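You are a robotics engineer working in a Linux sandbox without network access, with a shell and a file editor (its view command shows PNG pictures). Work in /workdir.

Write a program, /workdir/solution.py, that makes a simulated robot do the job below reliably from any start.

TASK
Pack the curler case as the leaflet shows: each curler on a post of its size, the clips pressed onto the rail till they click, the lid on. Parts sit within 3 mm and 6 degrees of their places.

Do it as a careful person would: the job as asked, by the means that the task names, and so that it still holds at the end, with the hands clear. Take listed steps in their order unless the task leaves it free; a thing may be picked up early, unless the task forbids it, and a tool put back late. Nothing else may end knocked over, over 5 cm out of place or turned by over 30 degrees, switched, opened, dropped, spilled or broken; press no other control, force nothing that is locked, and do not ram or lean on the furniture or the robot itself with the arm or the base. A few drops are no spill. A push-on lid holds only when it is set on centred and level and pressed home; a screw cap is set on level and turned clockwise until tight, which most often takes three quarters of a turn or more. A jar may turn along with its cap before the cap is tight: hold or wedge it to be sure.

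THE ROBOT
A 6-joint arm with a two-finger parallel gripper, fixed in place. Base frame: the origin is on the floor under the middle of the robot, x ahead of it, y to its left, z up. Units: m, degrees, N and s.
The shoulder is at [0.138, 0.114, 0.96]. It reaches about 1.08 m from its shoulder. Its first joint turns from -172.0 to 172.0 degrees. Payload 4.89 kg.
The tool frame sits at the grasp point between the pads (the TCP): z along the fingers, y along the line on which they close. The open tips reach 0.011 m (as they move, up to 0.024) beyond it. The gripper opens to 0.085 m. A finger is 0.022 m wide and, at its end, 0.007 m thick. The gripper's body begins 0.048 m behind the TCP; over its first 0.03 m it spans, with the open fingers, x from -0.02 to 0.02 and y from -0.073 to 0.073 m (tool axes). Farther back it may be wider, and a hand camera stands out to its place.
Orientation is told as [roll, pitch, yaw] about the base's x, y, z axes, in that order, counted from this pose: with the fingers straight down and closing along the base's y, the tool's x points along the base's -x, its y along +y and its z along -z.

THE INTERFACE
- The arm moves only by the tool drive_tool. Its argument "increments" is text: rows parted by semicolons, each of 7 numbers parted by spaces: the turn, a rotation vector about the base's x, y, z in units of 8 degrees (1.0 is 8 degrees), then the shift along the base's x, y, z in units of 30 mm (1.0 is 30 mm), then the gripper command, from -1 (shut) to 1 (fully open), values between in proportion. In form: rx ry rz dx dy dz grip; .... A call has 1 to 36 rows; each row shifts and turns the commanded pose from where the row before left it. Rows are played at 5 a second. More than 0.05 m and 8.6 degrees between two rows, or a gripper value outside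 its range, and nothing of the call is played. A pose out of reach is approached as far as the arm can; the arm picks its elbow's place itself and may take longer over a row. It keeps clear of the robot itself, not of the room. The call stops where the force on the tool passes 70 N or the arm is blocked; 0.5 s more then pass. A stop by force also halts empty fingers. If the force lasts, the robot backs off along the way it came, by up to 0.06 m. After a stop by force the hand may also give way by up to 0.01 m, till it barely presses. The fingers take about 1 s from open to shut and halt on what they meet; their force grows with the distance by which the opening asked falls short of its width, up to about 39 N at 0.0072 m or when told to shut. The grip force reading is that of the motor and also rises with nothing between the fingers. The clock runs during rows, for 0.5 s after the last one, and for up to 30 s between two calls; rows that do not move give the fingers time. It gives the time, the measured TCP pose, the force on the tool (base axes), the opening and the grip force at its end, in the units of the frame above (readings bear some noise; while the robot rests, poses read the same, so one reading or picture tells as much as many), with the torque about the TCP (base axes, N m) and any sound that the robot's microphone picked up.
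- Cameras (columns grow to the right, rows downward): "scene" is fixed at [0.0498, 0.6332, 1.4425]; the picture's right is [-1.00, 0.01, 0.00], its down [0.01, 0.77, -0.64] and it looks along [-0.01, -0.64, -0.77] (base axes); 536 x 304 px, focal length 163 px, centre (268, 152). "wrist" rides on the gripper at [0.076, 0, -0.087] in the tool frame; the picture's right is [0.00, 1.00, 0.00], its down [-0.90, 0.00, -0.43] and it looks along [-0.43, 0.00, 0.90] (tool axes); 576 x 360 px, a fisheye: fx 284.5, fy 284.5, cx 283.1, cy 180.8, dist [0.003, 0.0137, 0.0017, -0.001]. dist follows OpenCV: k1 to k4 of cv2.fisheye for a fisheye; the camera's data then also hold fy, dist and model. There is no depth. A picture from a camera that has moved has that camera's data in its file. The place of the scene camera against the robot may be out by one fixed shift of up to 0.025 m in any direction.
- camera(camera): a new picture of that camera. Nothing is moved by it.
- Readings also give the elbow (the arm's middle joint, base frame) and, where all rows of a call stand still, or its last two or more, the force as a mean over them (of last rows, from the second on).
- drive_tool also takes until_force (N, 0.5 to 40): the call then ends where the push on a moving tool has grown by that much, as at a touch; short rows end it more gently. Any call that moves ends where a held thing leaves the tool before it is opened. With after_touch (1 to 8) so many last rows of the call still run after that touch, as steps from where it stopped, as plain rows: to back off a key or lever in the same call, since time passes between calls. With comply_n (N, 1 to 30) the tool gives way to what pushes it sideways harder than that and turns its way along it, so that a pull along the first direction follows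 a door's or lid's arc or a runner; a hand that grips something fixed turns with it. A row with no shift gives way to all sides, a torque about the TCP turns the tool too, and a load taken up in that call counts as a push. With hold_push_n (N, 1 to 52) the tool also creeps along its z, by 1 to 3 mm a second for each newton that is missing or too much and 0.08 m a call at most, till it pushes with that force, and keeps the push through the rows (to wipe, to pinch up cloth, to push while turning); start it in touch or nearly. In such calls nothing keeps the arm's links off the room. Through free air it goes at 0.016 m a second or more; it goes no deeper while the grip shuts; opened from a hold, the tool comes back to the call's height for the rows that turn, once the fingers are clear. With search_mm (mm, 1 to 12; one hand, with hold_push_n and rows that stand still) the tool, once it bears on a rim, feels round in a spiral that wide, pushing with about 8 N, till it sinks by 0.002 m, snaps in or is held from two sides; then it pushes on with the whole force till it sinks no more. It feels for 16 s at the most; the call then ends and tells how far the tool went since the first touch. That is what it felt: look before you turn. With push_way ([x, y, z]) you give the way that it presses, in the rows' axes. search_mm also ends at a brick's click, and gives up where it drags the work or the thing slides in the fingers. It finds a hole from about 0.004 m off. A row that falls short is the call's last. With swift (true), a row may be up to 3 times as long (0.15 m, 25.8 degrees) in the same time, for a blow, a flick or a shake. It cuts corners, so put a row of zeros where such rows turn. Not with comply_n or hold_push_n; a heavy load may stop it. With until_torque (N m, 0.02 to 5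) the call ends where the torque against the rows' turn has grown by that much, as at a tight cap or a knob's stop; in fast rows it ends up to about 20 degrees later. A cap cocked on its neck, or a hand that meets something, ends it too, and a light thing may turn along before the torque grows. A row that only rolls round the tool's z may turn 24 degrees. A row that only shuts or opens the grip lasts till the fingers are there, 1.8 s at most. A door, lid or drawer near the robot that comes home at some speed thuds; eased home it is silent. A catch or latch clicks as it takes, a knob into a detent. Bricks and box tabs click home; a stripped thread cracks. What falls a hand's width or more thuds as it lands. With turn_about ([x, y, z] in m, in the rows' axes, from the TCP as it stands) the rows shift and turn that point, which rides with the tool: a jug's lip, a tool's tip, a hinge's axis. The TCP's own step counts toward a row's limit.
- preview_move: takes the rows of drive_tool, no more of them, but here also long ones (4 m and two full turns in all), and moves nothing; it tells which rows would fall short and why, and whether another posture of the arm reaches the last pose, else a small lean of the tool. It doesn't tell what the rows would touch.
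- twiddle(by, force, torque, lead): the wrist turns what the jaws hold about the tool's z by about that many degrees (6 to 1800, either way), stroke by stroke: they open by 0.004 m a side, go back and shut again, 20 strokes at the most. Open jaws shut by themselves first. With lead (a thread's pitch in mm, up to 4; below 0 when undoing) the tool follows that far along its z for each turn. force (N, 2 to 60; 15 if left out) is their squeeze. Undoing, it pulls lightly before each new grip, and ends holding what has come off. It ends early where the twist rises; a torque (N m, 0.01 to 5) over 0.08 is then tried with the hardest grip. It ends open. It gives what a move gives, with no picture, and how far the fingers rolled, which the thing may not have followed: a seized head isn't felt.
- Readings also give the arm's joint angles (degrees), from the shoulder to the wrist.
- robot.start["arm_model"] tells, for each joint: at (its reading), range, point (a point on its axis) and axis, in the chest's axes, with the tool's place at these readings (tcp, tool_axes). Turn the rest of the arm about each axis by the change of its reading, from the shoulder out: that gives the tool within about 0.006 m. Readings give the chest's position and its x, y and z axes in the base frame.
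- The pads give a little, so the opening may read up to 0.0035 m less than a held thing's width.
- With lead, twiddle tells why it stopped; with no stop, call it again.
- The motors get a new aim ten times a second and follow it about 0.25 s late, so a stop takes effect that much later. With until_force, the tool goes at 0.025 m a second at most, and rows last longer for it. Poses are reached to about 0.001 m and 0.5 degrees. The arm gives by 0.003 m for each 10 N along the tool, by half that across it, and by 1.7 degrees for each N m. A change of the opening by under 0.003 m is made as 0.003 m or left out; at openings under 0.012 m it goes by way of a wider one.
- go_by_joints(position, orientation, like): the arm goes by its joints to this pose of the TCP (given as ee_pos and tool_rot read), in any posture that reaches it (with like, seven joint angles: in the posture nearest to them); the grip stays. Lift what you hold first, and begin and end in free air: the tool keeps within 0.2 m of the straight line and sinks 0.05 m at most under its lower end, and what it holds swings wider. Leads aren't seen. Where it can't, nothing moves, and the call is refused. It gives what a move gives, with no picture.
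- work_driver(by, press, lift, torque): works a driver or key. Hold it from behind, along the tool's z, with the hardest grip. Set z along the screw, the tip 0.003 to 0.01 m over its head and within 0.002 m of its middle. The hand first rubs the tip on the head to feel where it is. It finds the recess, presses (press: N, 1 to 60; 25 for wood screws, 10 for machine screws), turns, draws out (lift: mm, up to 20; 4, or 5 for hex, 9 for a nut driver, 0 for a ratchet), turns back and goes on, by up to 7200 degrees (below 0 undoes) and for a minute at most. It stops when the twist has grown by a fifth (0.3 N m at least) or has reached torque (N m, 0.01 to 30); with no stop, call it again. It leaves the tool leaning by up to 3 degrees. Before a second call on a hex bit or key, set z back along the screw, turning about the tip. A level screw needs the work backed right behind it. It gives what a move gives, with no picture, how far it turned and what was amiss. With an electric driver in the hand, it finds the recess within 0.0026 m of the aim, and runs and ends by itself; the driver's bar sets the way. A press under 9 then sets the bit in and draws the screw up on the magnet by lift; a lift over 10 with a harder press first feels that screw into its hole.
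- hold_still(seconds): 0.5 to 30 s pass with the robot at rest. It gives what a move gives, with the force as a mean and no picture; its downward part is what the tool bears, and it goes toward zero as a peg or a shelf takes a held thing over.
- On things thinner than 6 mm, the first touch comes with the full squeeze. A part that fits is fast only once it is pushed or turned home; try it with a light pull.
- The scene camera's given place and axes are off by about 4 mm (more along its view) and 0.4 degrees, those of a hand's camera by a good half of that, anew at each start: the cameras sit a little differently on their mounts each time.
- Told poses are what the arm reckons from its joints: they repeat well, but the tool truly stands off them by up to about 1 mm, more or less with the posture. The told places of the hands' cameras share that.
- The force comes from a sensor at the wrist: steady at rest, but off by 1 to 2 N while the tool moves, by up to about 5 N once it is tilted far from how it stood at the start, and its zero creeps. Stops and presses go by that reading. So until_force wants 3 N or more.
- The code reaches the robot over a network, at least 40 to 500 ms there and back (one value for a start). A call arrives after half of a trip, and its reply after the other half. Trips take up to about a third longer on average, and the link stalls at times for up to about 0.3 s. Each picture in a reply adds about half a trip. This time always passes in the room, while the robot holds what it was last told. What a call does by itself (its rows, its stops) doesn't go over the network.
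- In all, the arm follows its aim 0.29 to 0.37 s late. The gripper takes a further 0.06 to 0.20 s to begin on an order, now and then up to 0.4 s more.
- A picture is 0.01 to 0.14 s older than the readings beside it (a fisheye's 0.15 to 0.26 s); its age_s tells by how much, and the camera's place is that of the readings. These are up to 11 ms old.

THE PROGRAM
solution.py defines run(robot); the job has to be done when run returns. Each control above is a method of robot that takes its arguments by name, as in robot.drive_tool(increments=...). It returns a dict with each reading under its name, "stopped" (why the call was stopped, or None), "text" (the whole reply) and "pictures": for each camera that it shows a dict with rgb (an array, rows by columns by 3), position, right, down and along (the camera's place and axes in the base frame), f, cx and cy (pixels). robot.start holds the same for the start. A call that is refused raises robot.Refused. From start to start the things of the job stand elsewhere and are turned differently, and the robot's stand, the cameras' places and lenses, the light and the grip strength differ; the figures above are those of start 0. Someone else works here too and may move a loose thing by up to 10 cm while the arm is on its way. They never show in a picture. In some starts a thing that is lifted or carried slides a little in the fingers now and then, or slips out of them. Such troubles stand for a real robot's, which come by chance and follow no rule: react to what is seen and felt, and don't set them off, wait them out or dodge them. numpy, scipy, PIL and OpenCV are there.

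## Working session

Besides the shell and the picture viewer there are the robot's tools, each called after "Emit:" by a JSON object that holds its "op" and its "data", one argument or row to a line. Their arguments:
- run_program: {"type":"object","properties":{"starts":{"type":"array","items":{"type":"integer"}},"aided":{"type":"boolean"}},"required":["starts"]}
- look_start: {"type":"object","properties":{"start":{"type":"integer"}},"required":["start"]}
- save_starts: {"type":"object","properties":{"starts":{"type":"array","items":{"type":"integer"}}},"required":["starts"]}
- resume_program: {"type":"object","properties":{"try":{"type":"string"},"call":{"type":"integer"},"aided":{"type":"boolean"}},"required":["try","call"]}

Start 0 reads:
time_s: 0.0
ee_pos: [0.5124, -0.1479, 1.0921]
tool_rot: [0.0, 0.1, 0.1]
ft_force: [0.0, 0.0, 0.0]
torque: [0.0, 0.0, 0.0]
finger_gap: 0.0852
finger_force: 0.1
joint angles: [-34.5, -4.3, 0.0, 101.6, 97.2, 90.0, -34.6]
elbow: [0.0381, 0.024, 1.3839]
chest position: [0.0001, -0.0001, 0.96]
chest axes: [[1.0, 0.0, 0.0], [0.0, 1.0, 0.0], [0.0, 0.0, 1.0]]
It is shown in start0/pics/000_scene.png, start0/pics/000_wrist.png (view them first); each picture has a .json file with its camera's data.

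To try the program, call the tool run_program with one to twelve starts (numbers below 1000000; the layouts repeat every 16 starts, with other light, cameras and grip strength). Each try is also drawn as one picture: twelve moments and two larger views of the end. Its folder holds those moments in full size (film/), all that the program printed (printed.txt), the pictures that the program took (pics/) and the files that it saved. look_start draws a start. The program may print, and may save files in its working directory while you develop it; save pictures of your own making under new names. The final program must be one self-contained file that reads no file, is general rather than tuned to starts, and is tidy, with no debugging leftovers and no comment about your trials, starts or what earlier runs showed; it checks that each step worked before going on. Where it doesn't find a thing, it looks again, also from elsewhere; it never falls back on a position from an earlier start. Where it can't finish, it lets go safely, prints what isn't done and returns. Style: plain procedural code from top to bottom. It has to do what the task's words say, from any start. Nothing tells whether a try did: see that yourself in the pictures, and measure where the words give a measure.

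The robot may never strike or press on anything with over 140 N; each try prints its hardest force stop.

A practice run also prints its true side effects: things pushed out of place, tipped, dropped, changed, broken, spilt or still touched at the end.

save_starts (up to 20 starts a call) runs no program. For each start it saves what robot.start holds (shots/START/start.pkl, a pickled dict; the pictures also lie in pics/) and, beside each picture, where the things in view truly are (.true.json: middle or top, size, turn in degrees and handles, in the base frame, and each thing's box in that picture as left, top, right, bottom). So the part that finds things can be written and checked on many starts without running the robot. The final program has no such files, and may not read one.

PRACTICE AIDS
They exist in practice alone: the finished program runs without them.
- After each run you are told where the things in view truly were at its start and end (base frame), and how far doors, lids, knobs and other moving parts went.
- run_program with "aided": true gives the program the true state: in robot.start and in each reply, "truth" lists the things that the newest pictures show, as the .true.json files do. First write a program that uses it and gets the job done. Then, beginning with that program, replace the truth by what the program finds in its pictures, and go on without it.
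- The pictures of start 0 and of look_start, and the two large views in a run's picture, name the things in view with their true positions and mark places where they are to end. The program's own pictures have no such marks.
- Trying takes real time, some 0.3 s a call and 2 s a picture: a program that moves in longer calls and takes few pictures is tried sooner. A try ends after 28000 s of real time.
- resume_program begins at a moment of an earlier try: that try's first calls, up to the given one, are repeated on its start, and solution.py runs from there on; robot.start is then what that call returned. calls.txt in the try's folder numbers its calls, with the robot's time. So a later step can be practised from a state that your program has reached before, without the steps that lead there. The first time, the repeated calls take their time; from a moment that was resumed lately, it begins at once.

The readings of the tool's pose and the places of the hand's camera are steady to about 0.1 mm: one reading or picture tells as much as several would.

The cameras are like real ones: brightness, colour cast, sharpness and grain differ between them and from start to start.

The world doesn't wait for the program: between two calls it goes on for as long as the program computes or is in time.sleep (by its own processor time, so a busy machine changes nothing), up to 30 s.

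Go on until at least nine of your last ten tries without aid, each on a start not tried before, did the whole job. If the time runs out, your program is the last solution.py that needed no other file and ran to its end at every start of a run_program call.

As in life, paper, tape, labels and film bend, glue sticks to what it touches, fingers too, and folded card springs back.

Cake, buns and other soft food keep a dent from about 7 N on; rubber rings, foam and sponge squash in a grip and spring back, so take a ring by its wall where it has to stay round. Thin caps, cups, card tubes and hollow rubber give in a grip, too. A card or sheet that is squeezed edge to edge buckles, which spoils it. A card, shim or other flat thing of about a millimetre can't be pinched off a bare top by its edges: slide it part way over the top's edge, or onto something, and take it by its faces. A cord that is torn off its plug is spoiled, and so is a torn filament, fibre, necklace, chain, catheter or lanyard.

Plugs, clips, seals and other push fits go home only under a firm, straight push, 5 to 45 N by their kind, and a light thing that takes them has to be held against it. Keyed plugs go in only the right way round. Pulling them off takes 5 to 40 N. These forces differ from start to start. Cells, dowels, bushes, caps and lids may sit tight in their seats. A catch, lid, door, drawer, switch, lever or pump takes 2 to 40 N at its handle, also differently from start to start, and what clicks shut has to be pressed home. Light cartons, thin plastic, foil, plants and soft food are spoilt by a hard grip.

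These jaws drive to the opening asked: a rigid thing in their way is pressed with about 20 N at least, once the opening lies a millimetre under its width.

```bash
cd /workdir; ls -laR . | head -50; cat start0/pics/*.json; nproc; free -g; python3 -c "import cv2, scipy, numpy; print(cv2.__version__, scipy.__version__, numpy.__version__)"; pip list 2>/dev/null
```

```text
.:
total 16
drwxr-xr-x  4 agent agent 4096 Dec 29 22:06 .
drwxr-xr-x 22 root  root  4096 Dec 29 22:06 ..
drwxr-xr-x  2 agent agent 4096 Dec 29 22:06 pics
drwxr-xr-x  3 agent agent 4096 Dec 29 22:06 start0

./pics:
total 8
drwxr-xr-x 2 agent agent 4096 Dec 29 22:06 .
drwxr-xr-x 4 agent agent 4096 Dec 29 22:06 ..

./start0:
total 12
drwxr-xr-x 3 agent agent 4096 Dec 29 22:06 .
drwxr-xr-x 4 agent agent 4096 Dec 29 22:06 ..
drwxr-xr-x 2 agent agent 4096 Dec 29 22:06 pics

./start0/pics:
total 632
drwxr-xr-x 2 agent agent   4096 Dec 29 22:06 .
drwxr-xr-x 3 agent agent   4096 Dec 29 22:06 ..
-rw-r--r-- 1 agent agent    198 Jan  1  1970 000_scene.json
-rw-r--r-- 1 agent agent 286743 Jan  1  1970 000_scene.png
-rw-r--r-- 1 agent agent    268 Jan  1  1970 000_wrist.json
-rw-r--r-- 1 agent agent 336155 Jan  1  1970 000_wrist.png
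{"position": [0.0498, 0.6332, 1.4425], "right": [-0.9999, 0.0119, 0.0], "down": [0.0091, 0.7667, -0.6419], "along": [-0.0076, -0.6419, -0.7668], "f": 163.0, "cx": 268.0, "cy": 152.0, "age_s": 0.066}{"position": [0.4368, -0.1463, 1.1787], "right": [-0.0017, 1.0, 0.001], "down": [0.9036, 0.001, 0.4283], "along": [0.4283, 0.0017, -0.9036], "f": 284.5, "cx": 283.1, "cy": 180.8, "fy": 284.5, "dist": [0.003, 0.0137, 0.0017, -0.001], "model": "fisheye", "age_s": 0.232}2
               total        used        free      shared  buff/cache   available
Mem:               3           0           3           0           0           3
Swap:              0           0           0
4.12.0 1.16.1 2.3.5
```

View /workdir/start0/pics/000_scene.png

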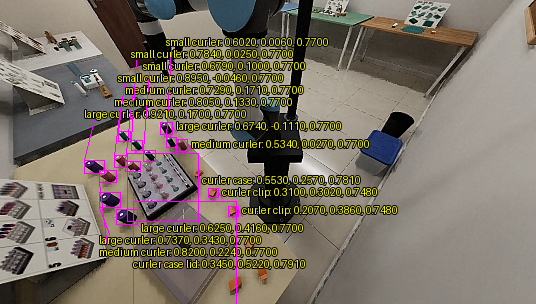

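View /workdir/start0/pics/000_wrist.png

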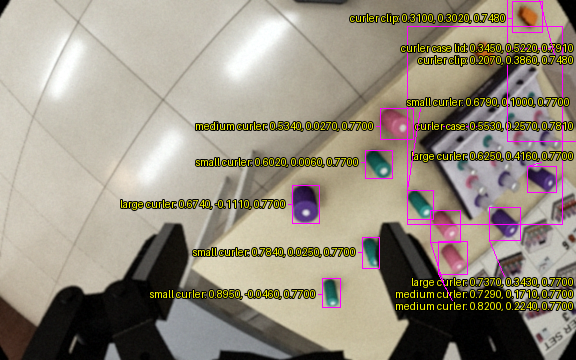

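Emit:
{"op": "save_starts", "data": {
  "starts": [0,1,2,3,4,5,6,7,8,9,10,11,12,13,14,15]
}}

```text
shots/0: start.pkl, pics/000_scene.true.json, pics/000_wrist.true.json
shots/1: start.pkl, pics/000_scene.true.json, pics/000_wrist.true.json
shots/2: start.pkl, pics/000_scene.true.json, pics/000_wrist.true.json
shots/3: start.pkl, pics/000_scene.true.json, pics/000_wrist.true.json
shots/4: start.pkl, pics/000_scene.true.json, pics/000_wrist.true.json
shots/5: start.pkl, pics/000_scene.true.json, pics/000_wrist.true.json
shots/6: start.pkl, pics/000_scene.true.json, pics/000_wrist.true.json
shots/7: start.pkl, pics/000_scene.true.json, pics/000_wrist.true.json
shots/8: start.pkl, pics/000_scene.true.json, pics/000_wrist.true.json
shots/9: start.pkl, pics/000_scene.true.json, pics/000_wrist.true.json
shots/10: start.pkl, pics/000_scene.true.json, pics/000_wrist.true.json
shots/11: start.pkl, pics/000_scene.true.json, pics/000_wrist.true.json
shots/12: start.pkl, pics/000_scene.true.json, pics/000_wrist.true.json
shots/13: start.pkl, pics/000_scene.true.json, pics/000_wrist.true.json
shots/14: start.pkl, pics/000_scene.true.json, pics/000_wrist.true.json
shots/15: start.pkl, pics/000_scene.true.json, pics/000_wrist.true.json
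```

Emit:
{"op": "look_start", "data": {
  "start": 1
}}

```text
time_s: 0.0
ee_pos: [0.2439, -0.4781, 1.0548]
tool_rot: [0.1, 0.0, 0.1]
ft_force: [0.0, 0.0, 0.0]
torque: [0.0, 0.0, 0.0]
finger_gap: 0.0853
finger_force: 0.0
joint angles: [-84.1, 1.7, 0.0, 101.2, 102.8, 90.0, -84.2]
elbow: [0.0678, -0.0119, 1.385]
chest position: [-0.0001, 0.0001, 0.9599]
chest axes: [[1.0, 0.0, 0.0], [0.0, 1.0, 0.0], [0.0, 0.0, 1.0]]
pictures: runs/002_start1/pics/000_scene.png, runs/002_start1/pics/000_wrist.png
```

```bash
cd /workdir; ls -R shots/0; cat shots/0/pics/000_scene.true.json; echo; cat shots/0/pics/000_wrist.true.json; python3 -c "
import pickle
d=pickle.load(open('shots/0/start.pkl','rb'))
for k,v in d.items():
    if k=='pictures':
        for c,p in v.items(): print(c,{a:(b if a!='rgb' else b.shape) for a,b in p.items()})
    else: print(k,v)
"
```

```text
shots/0:
pics
start.pkl

shots/0/pics:
000_scene.json
000_scene.png
000_scene.true.json
000_wrist.json
000_wrist.png
000_wrist.true.json
{"time_s": 0.0, "things": [{"name": "curler case", "centre": [0.553, 0.257, 0.781], "size": [0.272, 0.212, 0.082], "yaw": -46.0, "tilt": 0, "foot_top_z": [0.74, 0.822], "box": [127, 153, 198, 221]}, {"name": "large curler", "centre": [0.674, -0.111, 0.77], "size": [0.041, 0.041, 0.06], "yaw": 102.0, "tilt": 0, "foot_top_z": [0.74, 0.8], "box": [160, 122, 172, 134]}, {"name": "large curler", "centre": [0.625, 0.416, 0.77], "size": [0.041, 0.041, 0.06], "yaw": 153.0, "tilt": 0, "foot_top_z": [0.74, 0.8], "box": [116, 209, 137, 224]}, {"name": "large curler", "centre": [0.921, 0.17, 0.77], "size": [0.041, 0.041, 0.06], "yaw": 102.0, "tilt": 0, "foot_top_z": [0.74, 0.8], "box": [84, 160, 104, 173]}, {"name": "large curler", "centre": [0.737, 0.343, 0.77], "size": [0.041, 0.041, 0.06],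 "yaw": -113.0, "tilt": 0, "foot_top_z": [0.74, 0.8], "box": [99, 192, 120, 207]}, {"name": "medium curler", "centre": [0.534, 0.027, 0.77], "size": [0.034, 0.034, 0.06], "yaw": 127.0, "tilt": 0, "foot_top_z": [0.74, 0.8], "box": [176, 139, 187, 151]}, {"name": "medium curler", "centre": [0.805, 0.133, 0.77], "size": [0.034, 0.034, 0.06], "yaw": 136.0, "tilt": 0, "foot_top_z": [0.74, 0.8], "box": [114, 155, 127, 167]}, {"name": "medium curler", "centre": [0.729, 0.171, 0.77], "size": [0.034, 0.034, 0.06], "yaw": -163.0, "tilt": 0, "foot_top_z": [0.74, 0.8], "box": [125, 161, 140, 171]}, {"name": "medium curler", "centre": [0.82, 0.224, 0.77], "size": [0.034, 0.034, 0.06], "yaw": 35.0, "tilt": 0, "foot_top_z": [0.74, 0.8], "box": [99, 170, 116, 182]}, {"name": "small curler", "centre": [0.895, -0.046, 0.77], "size": [0.027, 0.027, 0.06], "yaw": 146.0, "tilt": 0, "foot_top_z": [0.74, 0.8], "box": [118, 131, 130, 141]}, {"name": "small curler", "centre": [0.679, 0.1, 0.77], "size": [0.027, 0.027, 0.06], "yaw": 63.0, "tilt": 0, "foot_top_z": [0.74, 0.8], "box": [143, 150, 155, 161]}, {"name": "small curler", "centre": [0.784, 0.025, 0.77], "size": [0.027, 0.027, 0.06], "yaw": 81.0, "tilt": 0, "foot_top_z": [0.74, 0.8], "box": [131, 140, 142, 150]}, {"name": "small curler", "centre": [0.602, 0.006, 0.77], "size": [0.027, 0.027, 0.06], "yaw": 71.0, "tilt": 0, "foot_top_z": [0.74, 0.8], "box": [166, 137, 176, 147]}, {"name": "curler case lid", "centre": [0.345, 0.522, 0.791], "size": [0.264, 0.204, 0.102], "yaw": 147.0, "tilt": 0, "foot_top_z": [0.74, 0.842], "box": [133, 201, 236, 304]}, {"name": "curler clip", "centre": [0.31, 0.302, 0.748], "size": [0.026, 0.017, 0.037], "yaw": -19.0, "tilt": 91, "foot_top_z": [0.739, 0.757], "box": [208, 188, 218, 197]}, {"name": "curler clip",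 "centre": [0.207, 0.386, 0.748], "size": [0.026, 0.017, 0.037], "yaw": -61.0, "tilt": 91, "foot_top_z": [0.739, 0.757], "box": [228, 206, 238, 216]}]}
{"time_s": 0.0, "things": [{"name": "curler case", "centre": [0.553, 0.257, 0.781], "size": [0.272, 0.212, 0.082], "yaw": -46.0, "tilt": 0, "foot_top_z": [0.74, 0.822], "box": [407, 26, 562, 224]}, {"name": "large curler", "centre": [0.674, -0.111, 0.77], "size": [0.041, 0.041, 0.06], "yaw": 102.0, "tilt": 0, "foot_top_z": [0.74, 0.8], "box": [292, 185, 319, 223]}, {"name": "large curler", "centre": [0.625, 0.416, 0.77], "size": [0.041, 0.041, 0.06], "yaw": 153.0, "tilt": 0, "foot_top_z": [0.74, 0.8], "box": [527, 166, 556, 192]}, {"name": "large curler", "centre": [0.921, 0.17, 0.77], "size": [0.041, 0.041, 0.06], "yaw": 102.0, "tilt": 0, "foot_top_z": [0.74, 0.8]}, {"name": "large curler", "centre": [0.737, 0.343, 0.77], "size": [0.041, 0.041, 0.06], "yaw": -113.0, "tilt": 0, "foot_top_z": [0.74, 0.8], "box": [489, 207, 520, 240]}, {"name": "medium curler", "centre": [0.534, 0.027, 0.77], "size": [0.034, 0.034, 0.06], "yaw": 127.0, "tilt": 0, "foot_top_z": [0.74, 0.8], "box": [380, 108, 413, 139]}, {"name": "medium curler", "centre": [0.805, 0.133, 0.77], "size": [0.034, 0.034, 0.06], "yaw": 136.0, "tilt": 0, "foot_top_z": [0.74, 0.8]}, {"name": "medium curler", "centre": [0.729, 0.171, 0.77], "size": [0.034, 0.034, 0.06], "yaw": -163.0, "tilt": 0, "foot_top_z": [0.74, 0.8], "box": [430, 210, 460, 242]}, {"name": "medium curler", "centre": [0.82, 0.224, 0.77], "size": [0.034, 0.034, 0.06], "yaw": 35.0, "tilt": 0, "foot_top_z": [0.74, 0.8], "box": [438, 241, 467, 274]}, {"name": "small curler", "centre": [0.895, -0.046, 0.77], "size": [0.027, 0.027, 0.06], "yaw": 146.0, "tilt": 0, "foot_top_z": [0.74, 0.8], "box": [322,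 278, 340, 307]}, {"name": "small curler", "centre": [0.679, 0.1, 0.77], "size": [0.027, 0.027, 0.06], "yaw": 63.0, "tilt": 0, "foot_top_z": [0.74, 0.8], "box": [407, 190, 433, 219]}, {"name": "small curler", "centre": [0.784, 0.025, 0.77], "size": [0.027, 0.027, 0.06], "yaw": 81.0, "tilt": 0, "foot_top_z": [0.74, 0.8], "box": [362, 237, 379, 268]}, {"name": "small curler", "centre": [0.602, 0.006, 0.77], "size": [0.027, 0.027, 0.06], "yaw": 71.0, "tilt": 0, "foot_top_z": [0.74, 0.8], "box": [365, 150, 392, 178]}, {"name": "curler case lid", "centre": [0.345, 0.522, 0.791], "size": [0.264, 0.204, 0.102], "yaw": 147.0, "tilt": 0, "foot_top_z": [0.74, 0.842], "box": [507, -42, 613, 141]}, {"name": "curler clip", "centre": [0.31, 0.302, 0.748], "size": [0.026, 0.017, 0.037], "yaw": -19.0, "tilt": 91, "foot_top_z": [0.739, 0.757], "box": [512, 1, 542, 32]}, {"name": "curler clip", "centre": [0.207, 0.386, 0.748], "size": [0.026, 0.017, 0.037], "yaw": -61.0, "tilt": 91, "foot_top_z": [0.739, 0.757], "box": [539, -41, 570, -1]}]}stopped None
text time_s: 0.0
ee_pos: [0.5124, -0.1479, 1.0921]
tool_rot: [0.0, 0.1, 0.1]
ft_force: [0.0, 0.0, 0.0]
torque: [0.0, 0.0, 0.0]
finger_gap: 0.0852
finger_force: 0.1
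joint angles: [-34.5, -4.3, 0.0, 101.6, 97.2, 90.0, -34.6]
elbow: [0.0381, 0.024, 1.3839]
chest position: [0.0001, -0.0001, 0.96]
chest axes: [[1.0, 0.0, 0.0], [0.0, 1.0, 0.0], [0.0, 0.0, 1.0]]
time_s 0.0
ee_pos [0.5124, -0.1479, 1.0921]
tool_rot [0.0, 0.1, 0.1]
ft_force [0.0, 0.0, 0.0]
torque [0.0, 0.0, 0.0]
finger_gap 0.0852
finger_force 0.1
joint angles [-34.5, -4.3, 0.0, 101.6, 97.2, 90.0, -34.6]
elbow [0.0381, 0.024, 1.3839]
chest position [0.0001, -0.0001, 0.96]
chest axes [[1.0, 0.0, 0.0], [0.0, 1.0, 0.0], [0.0, 0.0, 1.0]]
scene {'position': array([0.0498, 0.6332, 1.4425]), 'right': array([-0.9999,  0.0119,  0.    ]), 'down': array([ 0.0091,  0.7667, -0.6419]), 'along': array([-0.0076, -0.6419, -0.7668]), 'f': 163.0, 'cx': 268.0, 'cy': 152.0, 'age_s': 0.066, 'rgb': (304, 536, 3)}
wrist {'position': array([ 0.4368, -0.1463,  1.1787]), 'right': array([-0.0017,  1.    ,  0.001 ]), 'down': array([0.9036, 0.001 , 0.4283]), 'along': array([ 0.4283,  0.0017, -0.9036]), 'f': 284.5, 'cx': 283.1, 'cy': 180.8, 'fy': 284.5, 'dist': array([ 0.003 ,  0.0137,  0.0017, -0.001 ]), 'model': 'fisheye', 'age_s': 0.232, 'rgb': (360, 576, 3)}
arm_model {'at': [-34.46, -4.3, 0.0, 101.56, 97.15, 90.02, -34.56], 'range': [[-170.0, 170.0], [-95.0, 112.0], [0.0, 0.0], [2.0, 164.0], [-66.0, 273.0], [-170.0, 170.0], [-175.0, 175.0]], 'point': [[0.06, 0.0, 0.0], [0.1381, 0.1138, 0.0], [0.1381, 0.1138, 0.0], [0.0377, 0.0238, 0.4238], [0.3583, -0.1962, 0.3742], [0.4302, -0.0915, 0.3742], [0.5124, -0.148, 0.274]], 'axis': [[0.0, 0.0, 1.0], [0.5659, 0.8245, 0.0], [0.0, 0.0, 0.0], [0.5659, 0.8245, 0.0], [-0.5659, -0.8245, 0.0], [-0.8245, 0.5659, 0.0019], [-0.0018, 0.0007, -1.0]], 'slides': [False, False, False, False, False, False, False], 'tcp': [0.5122, -0.1479, 0.132], 'tool_axes': [[-1.0, -0.0017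, 0.0018], [-0.0017, 1.0, 0.0007], [-0.0018, 0.0007, -1.0]]}
```

View /workdir/runs/002_start1/pics/000_scene.png

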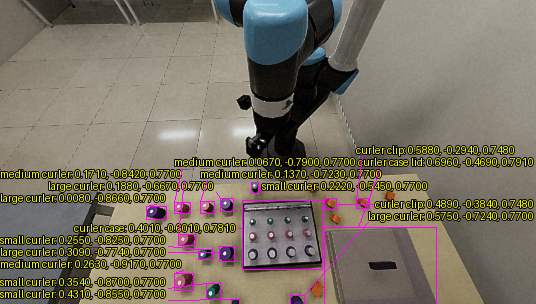

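View /workdir/runs/002_start1/pics/000_wrist.png

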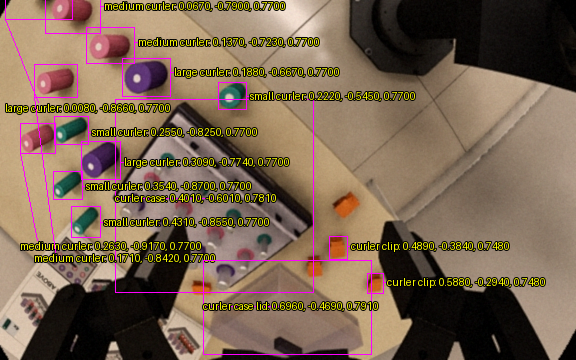

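```bash
cd /workdir; mkdir -p v; cat > mont.py <<'E'
import pickle,cv2,numpy as np,json
for g in range(4):
    rows=[]
    for s in range(g*4,g*4+4):
        d=pickle.load(open(f'shots/{s}/start.pkl','rb'))
        a=d['pictures']['scene']['rgb']; b=d['pictures']['wrist']['rgb']
        a=cv2.resize(a,(int(a.shape[1]*360/a.shape[0]),360),interpolation=cv2.INTER_CUBIC)
        r=np.hstack([a,b]); rows.append(r)
    w=max(r.shape[1] for r in rows)
    rows=[np.pad(r,((0,0),(0,w-r.shape[1]),(0,0))) for r in rows]
    cv2.imwrite(f'v/m{g}.png',np.vstack(rows)[:,:,::-1])
for s in range(16):
    d=pickle.load(open(f'shots/{s}/start.pkl','rb'))
    T={}
    for c in ('scene','wrist'):
        for t in json.load(open(f'shots/{s}/pics/000_{c}.true.json'))['things']:
            T[(t['name'],tuple(t['centre']))]=t
    from collections import Counter
    print(s,d['ee_pos'],d['tool_rot'],d['joint angles'],d['chest position'],np.round(d['pictures']['scene']['position'],3),d['pictures']['scene']['f'],d['pictures']['scene']['rgb'].shape,d['pictures']['wrist']['f'],d['pictures']['wrist']['cx'],d['pictures']['wrist']['cy'])
    print('   ',dict(Counter(k[0] for k in T)))
    for k,t in T.items():
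        if 'case' in k[0] or 'clip' in k[0] or 'curler' not in k[0]: print('     ',t['name'],t['centre'],t['size'],t['yaw'],t['tilt'],t['foot_top_z'])
E
python3 mont.py
```

```text
0 [0.5124, -0.1479, 1.0921] [0.0, 0.1, 0.1] [-34.5, -4.3, 0.0, 101.6, 97.2, 90.0, -34.6] [0.0001, -0.0001, 0.96] [0.05  0.633 1.442] 163.0 (304, 536, 3) 284.5 283.1 180.8
    {'curler case': 1, 'large curler': 4, 'medium curler': 4, 'small curler': 4, 'curler case lid': 1, 'curler clip': 2}
      curler case [0.553, 0.257, 0.781] [0.272, 0.212, 0.082] -46.0 0 [0.74, 0.822]
      curler case lid [0.345, 0.522, 0.791] [0.264, 0.204, 0.102] 147.0 0 [0.74, 0.842]
      curler clip [0.31, 0.302, 0.748] [0.026, 0.017, 0.037] -19.0 91 [0.739, 0.757]
      curler clip [0.207, 0.386, 0.748] [0.026, 0.017, 0.037] -61.0 91 [0.739, 0.757]
1 [0.2439, -0.4781, 1.0548] [0.1, 0.0, 0.1] [-84.1, 1.7, 0.0, 101.2, 102.8, 90.0, -84.2] [-0.0001, 0.0001, 0.9599] [ 0.392 -0.641  1.44 ] 163.0 (304, 536, 3) 284.5 283.1 180.8
    {'curler case': 1, 'large curler': 4, 'medium curler': 4, 'small curler': 4, 'curler case lid': 1, 'curler clip': 2}
      curler case [0.401, -0.601, 0.781] [0.272, 0.212, 0.082] -135.0 0 [0.74, 0.822]
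      curler case lid [0.696, -0.469, 0.791] [0.264, 0.204, 0.102] -136.0 0 [0.74, 0.842]
      curler clip [0.489, -0.384, 0.748] [0.026, 0.017, 0.037] -80.0 91 [0.739, 0.757]
      curler clip [0.588, -0.294, 0.748] [0.026, 0.017, 0.037] -85.0 91 [0.739, 0.757]
2 [0.3498, 0.3914, 1.0709] [-0.1, 0.1, 0.0] [37.5, -2.3, 0.0, 102.7, 100.4, 90.0, 37.5] [-0.0, 0.0, 0.96] [ 0.219 -0.479  1.447] 224.3 (304, 536, 3) 284.5 283.1 180.8
    {'curler case': 1, 'large curler': 4, 'medium curler': 4, 'small curler': 4, 'curler case lid': 1, 'curler clip': 2}
      curler case [0.53, 0.45, 0.781] [0.272, 0.212, 0.082] -90.0 0 [0.74, 0.822]
      curler case lid [0.566, 0.759, 0.791] [0.264, 0.204, 0.102] -92.0 0 [0.74, 0.842]
      curler clip [0.405, 0.89, 0.748] [0.026, 0.017, 0.037] 123.0 91 [0.739, 0.757]
      curler clip [0.374, 0.953, 0.748] [0.026, 0.017, 0.037] -29.0 91 [0.739, 0.757]
3 [0.5597, -0.0262, 1.0476] [0.0, 0.0, 0.0] [-18.5, 0.3, 0.0, 103.8, 104.1, 90.0, -18.5] [0.0001, -0.0, 0.96] [0.238 0.497 1.283] 186.9 (304, 536, 3) 284.5 283.1 180.8
    {'curler case': 1, 'large curler': 4, 'medium curler': 4, 'small curler': 4, 'curler case lid': 1, 'curler clip': 2}
      curler case [0.58, 0.4, 0.781] [0.272, 0.212, 0.082] -90.0 0 [0.74, 0.822]
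      curler case lid [0.668, 0.793, 0.791] [0.264, 0.204, 0.102] 9.0 0 [0.74, 0.842]
      curler clip [0.469, 0.712, 0.748] [0.026, 0.017, 0.037] -67.0 91 [0.739, 0.757]
      curler clip [0.478, 0.922, 0.748] [0.026, 0.017, 0.037] -82.0 91 [0.739, 0.757]
4 [0.5266, -0.0847, 1.0381] [0.0, 0.0, 0.1] [-26.8, -3.1, 0.0, 108.5, 105.4, 90.0, -26.8] [0.0002, 0.0001, 0.9601] [0.234 0.501 1.28 ] 163.0 (304, 536, 3) 284.5 283.1 180.8
    {'curler case': 1, 'large curler': 4, 'medium curler': 4, 'small curler': 4, 'curler case lid': 1, 'curler clip': 2}
      curler case [0.532, 0.423, 0.781] [0.272, 0.212, 0.082] -91.0 0 [0.74, 0.822]
      curler case lid [0.551, 0.759, 0.791] [0.264, 0.204, 0.102] 92.0 0 [0.74, 0.842]
      curler clip [0.391, 0.955, 0.748] [0.026, 0.017, 0.037] 30.0 91 [0.739, 0.757]
      curler clip [0.403, 0.665, 0.748] [0.026, 0.017, 0.037] 28.0 91 [0.739, 0.757]
5 [0.5423, 0.1414, 1.0191] [0.0, 0.0, 0.0] [0.9, 1.7, 0.0, 106.7, 108.4, 90.0, 0.9] [-0.0, -0.0001, 0.96] [ 0.052 -0.479  1.287] 163.0 (304, 536, 3) 284.5 283.1 180.8
    {'curler case': 1, 'large curler': 4, 'medium curler': 4, 'small curler': 4, 'curler case lid': 1, 'curler clip': 2}
      curler case [0.591, 0.073, 0.781] [0.272, 0.212, 0.082] 90.0 0 [0.74, 0.822]
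      curler case lid [0.582, 0.439, 0.791] [0.264, 0.204, 0.102] 7.0 0 [0.74, 0.842]
      curler clip [0.494, 0.282, 0.748] [0.026, 0.017, 0.037] 96.0 91 [0.739, 0.757]
      curler clip [0.393, 0.236, 0.748] [0.026, 0.017, 0.037] -25.0 91 [0.739, 0.757]
6 [0.1607, 0.4601, 1.0112] [0.0, 0.0, 0.0] [61.2, -2.4, 0.0, 112.0, 109.6, 90.0, 61.2] [0.0001, -0.0002, 0.96] [ 0.409 -0.481  1.447] 230.3 (304, 536, 3) 284.5 283.1 180.8
    {'curler case': 1, 'large curler': 4, 'medium curler': 4, 'small curler': 4, 'curler case lid': 1, 'curler clip': 2}
      curler case [0.63, 0.45, 0.781] [0.272, 0.212, 0.082] -90.0 0 [0.74, 0.822]
      curler case lid [0.736, 0.782, 0.791] [0.264, 0.204, 0.102] -93.0 0 [0.74, 0.842]
      curler clip [0.466, 0.607, 0.748] [0.026, 0.017, 0.037] 65.0 91 [0.739, 0.757]
      curler clip [0.485, 0.743, 0.748] [0.026, 0.017, 0.037] 125.0 91 [0.739, 0.757]
7 [0.6, -0.0529, 1.0099] [0.0, 0.0, 0.0] [-19.9, 7.5, 0.0, 101.7, 109.3, 90.0, -19.9] [-0.0, -0.0, 0.9599] [0.058 0.635 1.443] 209.8 (304, 536, 3) 284.5 283.1 180.8
    {'curler case': 1, 'large curler': 4, 'medium curler': 4, 'small curler': 4, 'curler case lid': 1, 'curler clip': 2}
      curler case [0.644, 0.433, 0.781] [0.272, 0.212, 0.082] -92.0 0 [0.74, 0.822]
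      curler case lid [0.759, 0.807, 0.791] [0.264, 0.204, 0.102] -107.0 0 [0.74, 0.842]
      curler clip [0.49, 0.829, 0.748] [0.026, 0.017, 0.037] 41.0 91 [0.739, 0.757]
      curler clip [0.542, 0.697, 0.748] [0.026, 0.017, 0.037] -63.0 91 [0.739, 0.757]
8 [0.5553, -0.0895, 1.1007] [0.0, 0.0, 0.1] [-25.7, -0.6, 0.0, 96.8, 96.2, 90.0, -25.7] [0.0, -0.0, 0.9601] [0.407 0.492 1.439] 163.0 (304, 536, 3) 284.5 283.1 180.8
    {'curler case': 1, 'large curler': 4, 'medium curler': 4, 'small curler': 4, 'curler case lid': 1, 'curler clip': 2}
      curler case [0.58, 0.35, 0.781] [0.272, 0.212, 0.082] -90.0 0 [0.74, 0.822]
      curler case lid [0.684, 0.773, 0.791] [0.264, 0.204, 0.102] 59.0 0 [0.74, 0.842]
      curler clip [0.507, 0.539, 0.748] [0.026, 0.017, 0.037] 179.0 91 [0.739, 0.757]
      curler clip [0.484, 0.629, 0.748] [0.026, 0.017, 0.037] -77.0 91 [0.739, 0.757]
9 [0.3568, 0.3507, 1.0629] [0.0, 0.0, 0.0] [32.8, -6.1, 0.0, 107.5, 101.4, 90.0, 32.8] [-0.0002, 0.0, 0.9601] [ 0.418 -0.637  1.289] 163.0 (304, 536, 3) 284.5 283.1 180.8
    {'curler case': 1, 'large curler': 4, 'medium curler': 4, 'small curler': 4, 'curler case lid': 1, 'curler clip': 2}
      curler case [0.73, 0.05, 0.781] [0.272, 0.212, 0.082] -90.0 0 [0.74, 0.822]
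      curler case lid [0.809, 0.387, 0.791] [0.264, 0.204, 0.102] -86.0 0 [0.74, 0.842]
      curler clip [0.661, 0.354, 0.748] [0.026, 0.017, 0.037] 18.0 91 [0.739, 0.757]
      curler clip [0.655, 0.417, 0.748] [0.026, 0.017, 0.037] -151.0 91 [0.739, 0.757]
10 [0.5036, -0.087, 1.0629] [0.0, 0.0, 0.1] [-28.4, -7.1, 0.0, 108.4, 101.3, 90.0, -28.4] [0.0001, 0.0002, 0.9602] [0.233 0.642 1.442] 236.3 (304, 536, 3) 284.5 283.1 180.8
    {'curler case': 1, 'large curler': 4, 'medium curler': 4, 'small curler': 4, 'curler case lid': 1, 'curler clip': 2}
      curler case [0.678, 0.379, 0.781] [0.272, 0.212, 0.082] -88.0 0 [0.74, 0.822]
      curler case lid [0.724, 0.782, 0.791] [0.264, 0.204, 0.102] 93.0 0 [0.74, 0.842]
      curler clip [0.493, 0.559, 0.748] [0.026, 0.017, 0.037] 51.0 91 [0.739, 0.757]
      curler clip [0.491, 0.855, 0.748] [0.026, 0.017, 0.037] 153.0 91 [0.739, 0.757]
11 [0.2307, 0.4874, 1.0996] [0.0, 0.0, 0.1] [55.6, 1.2, 0.0, 95.1, 96.3, 90.0, 55.6] [-0.0001, -0.0001, 0.9598] [0.402 0.642 1.438] 221.8 (304, 536, 3) 284.5 283.1 180.8
    {'curler case': 1, 'large curler': 4, 'medium curler': 4, 'small curler': 4, 'curler case lid': 1, 'curler clip': 2}
      curler case [0.569, 0.475, 0.781] [0.272, 0.212, 0.082] -92.0 0 [0.74, 0.822]
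      curler case lid [0.64, 0.878, 0.791] [0.264, 0.204, 0.102] -168.0 0 [0.74, 0.842]
      curler clip [0.429, 0.86, 0.748] [0.026, 0.017, 0.037] -27.0 91 [0.739, 0.757]
      curler clip [0.511, 0.68, 0.748] [0.026, 0.017, 0.037] -70.0 91 [0.739, 0.757]
12 [0.4517, -0.046, 1.0465] [-0.1, 0.3, 0.1] [-26.5, -15.2, 0.0, 117.2, 101.8, 90.2, -26.5] [0.0001, -0.0001, 0.96] [0.068 0.504 1.444] 163.0 (304, 536, 3) 284.5 283.1 180.8
    {'curler case': 1, 'large curler': 4, 'medium curler': 4, 'small curler': 4, 'curler case lid': 1, 'curler clip': 2}
      curler case [0.553, 0.505, 0.781] [0.272, 0.212, 0.082] -89.0 0 [0.74, 0.822]
      curler case lid [0.657, 0.87, 0.791] [0.264, 0.204, 0.102] -93.0 0 [0.74, 0.842]
      curler clip [0.491, 0.926, 0.748] [0.026, 0.017, 0.037] -62.0 91 [0.739, 0.757]
      curler clip [0.406, 0.658, 0.748] [0.026, 0.017, 0.037] 174.0 91 [0.739, 0.757]
13 [0.5857, 0.0141, 1.0265] [0.0, -0.1, 0.1] [-13.3, 4.5, 0.0, 102.7, 107.3, 89.9, -13.4] [0.0, -0.0001, 0.9602] [0.054 0.635 1.441] 201.8 (304, 536, 3) 284.5 283.1 180.8
    {'curler case': 1, 'large curler': 4, 'medium curler': 4, 'small curler': 4, 'curler case lid': 1, 'curler clip': 2}
      curler case [0.644, 0.395, 0.781] [0.272, 0.212, 0.082] -92.0 0 [0.74, 0.822]
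      curler case lid [0.69, 0.729, 0.791] [0.264, 0.204, 0.102] -103.0 0 [0.74, 0.842]
      curler clip [0.496, 0.543, 0.748] [0.026, 0.017, 0.037] 23.0 91 [0.739, 0.757]
      curler clip [0.516, 0.658, 0.748] [0.026, 0.017, 0.037] 108.0 91 [0.739, 0.757]
14 [0.4806, 0.3467, 1.0927] [0.0, 0.0, 0.0] [25.3, 5.3, 0.0, 91.8, 97.1, 90.0, 25.2] [-0.0, 0.0001, 0.96] [ 0.415 -0.484  1.288] 181.8 (304, 536, 3) 284.5 283.1 180.8
    {'curler case': 1, 'large curler': 4, 'medium curler': 4, 'small curler': 4, 'curler case lid': 1, 'curler clip': 2}
      curler case [0.58, 0.35, 0.781] [0.272, 0.212, 0.082] -90.0 0 [0.74, 0.822]
      curler case lid [0.647, 0.651, 0.791] [0.264, 0.204, 0.102] -92.0 0 [0.74, 0.842]
      curler clip [0.422, 0.614, 0.748] [0.026, 0.017, 0.037] -77.0 91 [0.739, 0.757]
      curler clip [0.441, 0.729, 0.748] [0.026, 0.017, 0.037] 1.0 91 [0.739, 0.757]
15 [0.4754, 0.4187, 1.084] [0.0, 0.0, 0.0] [32.1, 11.6, 0.0, 85.8, 97.4, 90.0, 32.1] [-0.0, -0.0, 0.96] [ 0.235 -0.636  1.446] 182.9 (304, 536, 3) 284.5 283.1 180.8
    {'curler case': 1, 'large curler': 4, 'medium curler': 4, 'small curler': 4, 'curler case lid': 1, 'curler clip': 2}
      curler case [0.73, 0.129, 0.781] [0.272, 0.212, 0.082] -72.0 0 [0.74, 0.822]
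      curler case lid [0.798, 0.499, 0.791] [0.264, 0.204, 0.102] 100.0 0 [0.74, 0.842]
      curler clip [0.603, 0.637, 0.748] [0.026, 0.017, 0.037] 163.0 91 [0.739, 0.757]
      curler clip [0.536, 0.329, 0.748] [0.026, 0.017, 0.037] 172.0 91 [0.739, 0.757]
```

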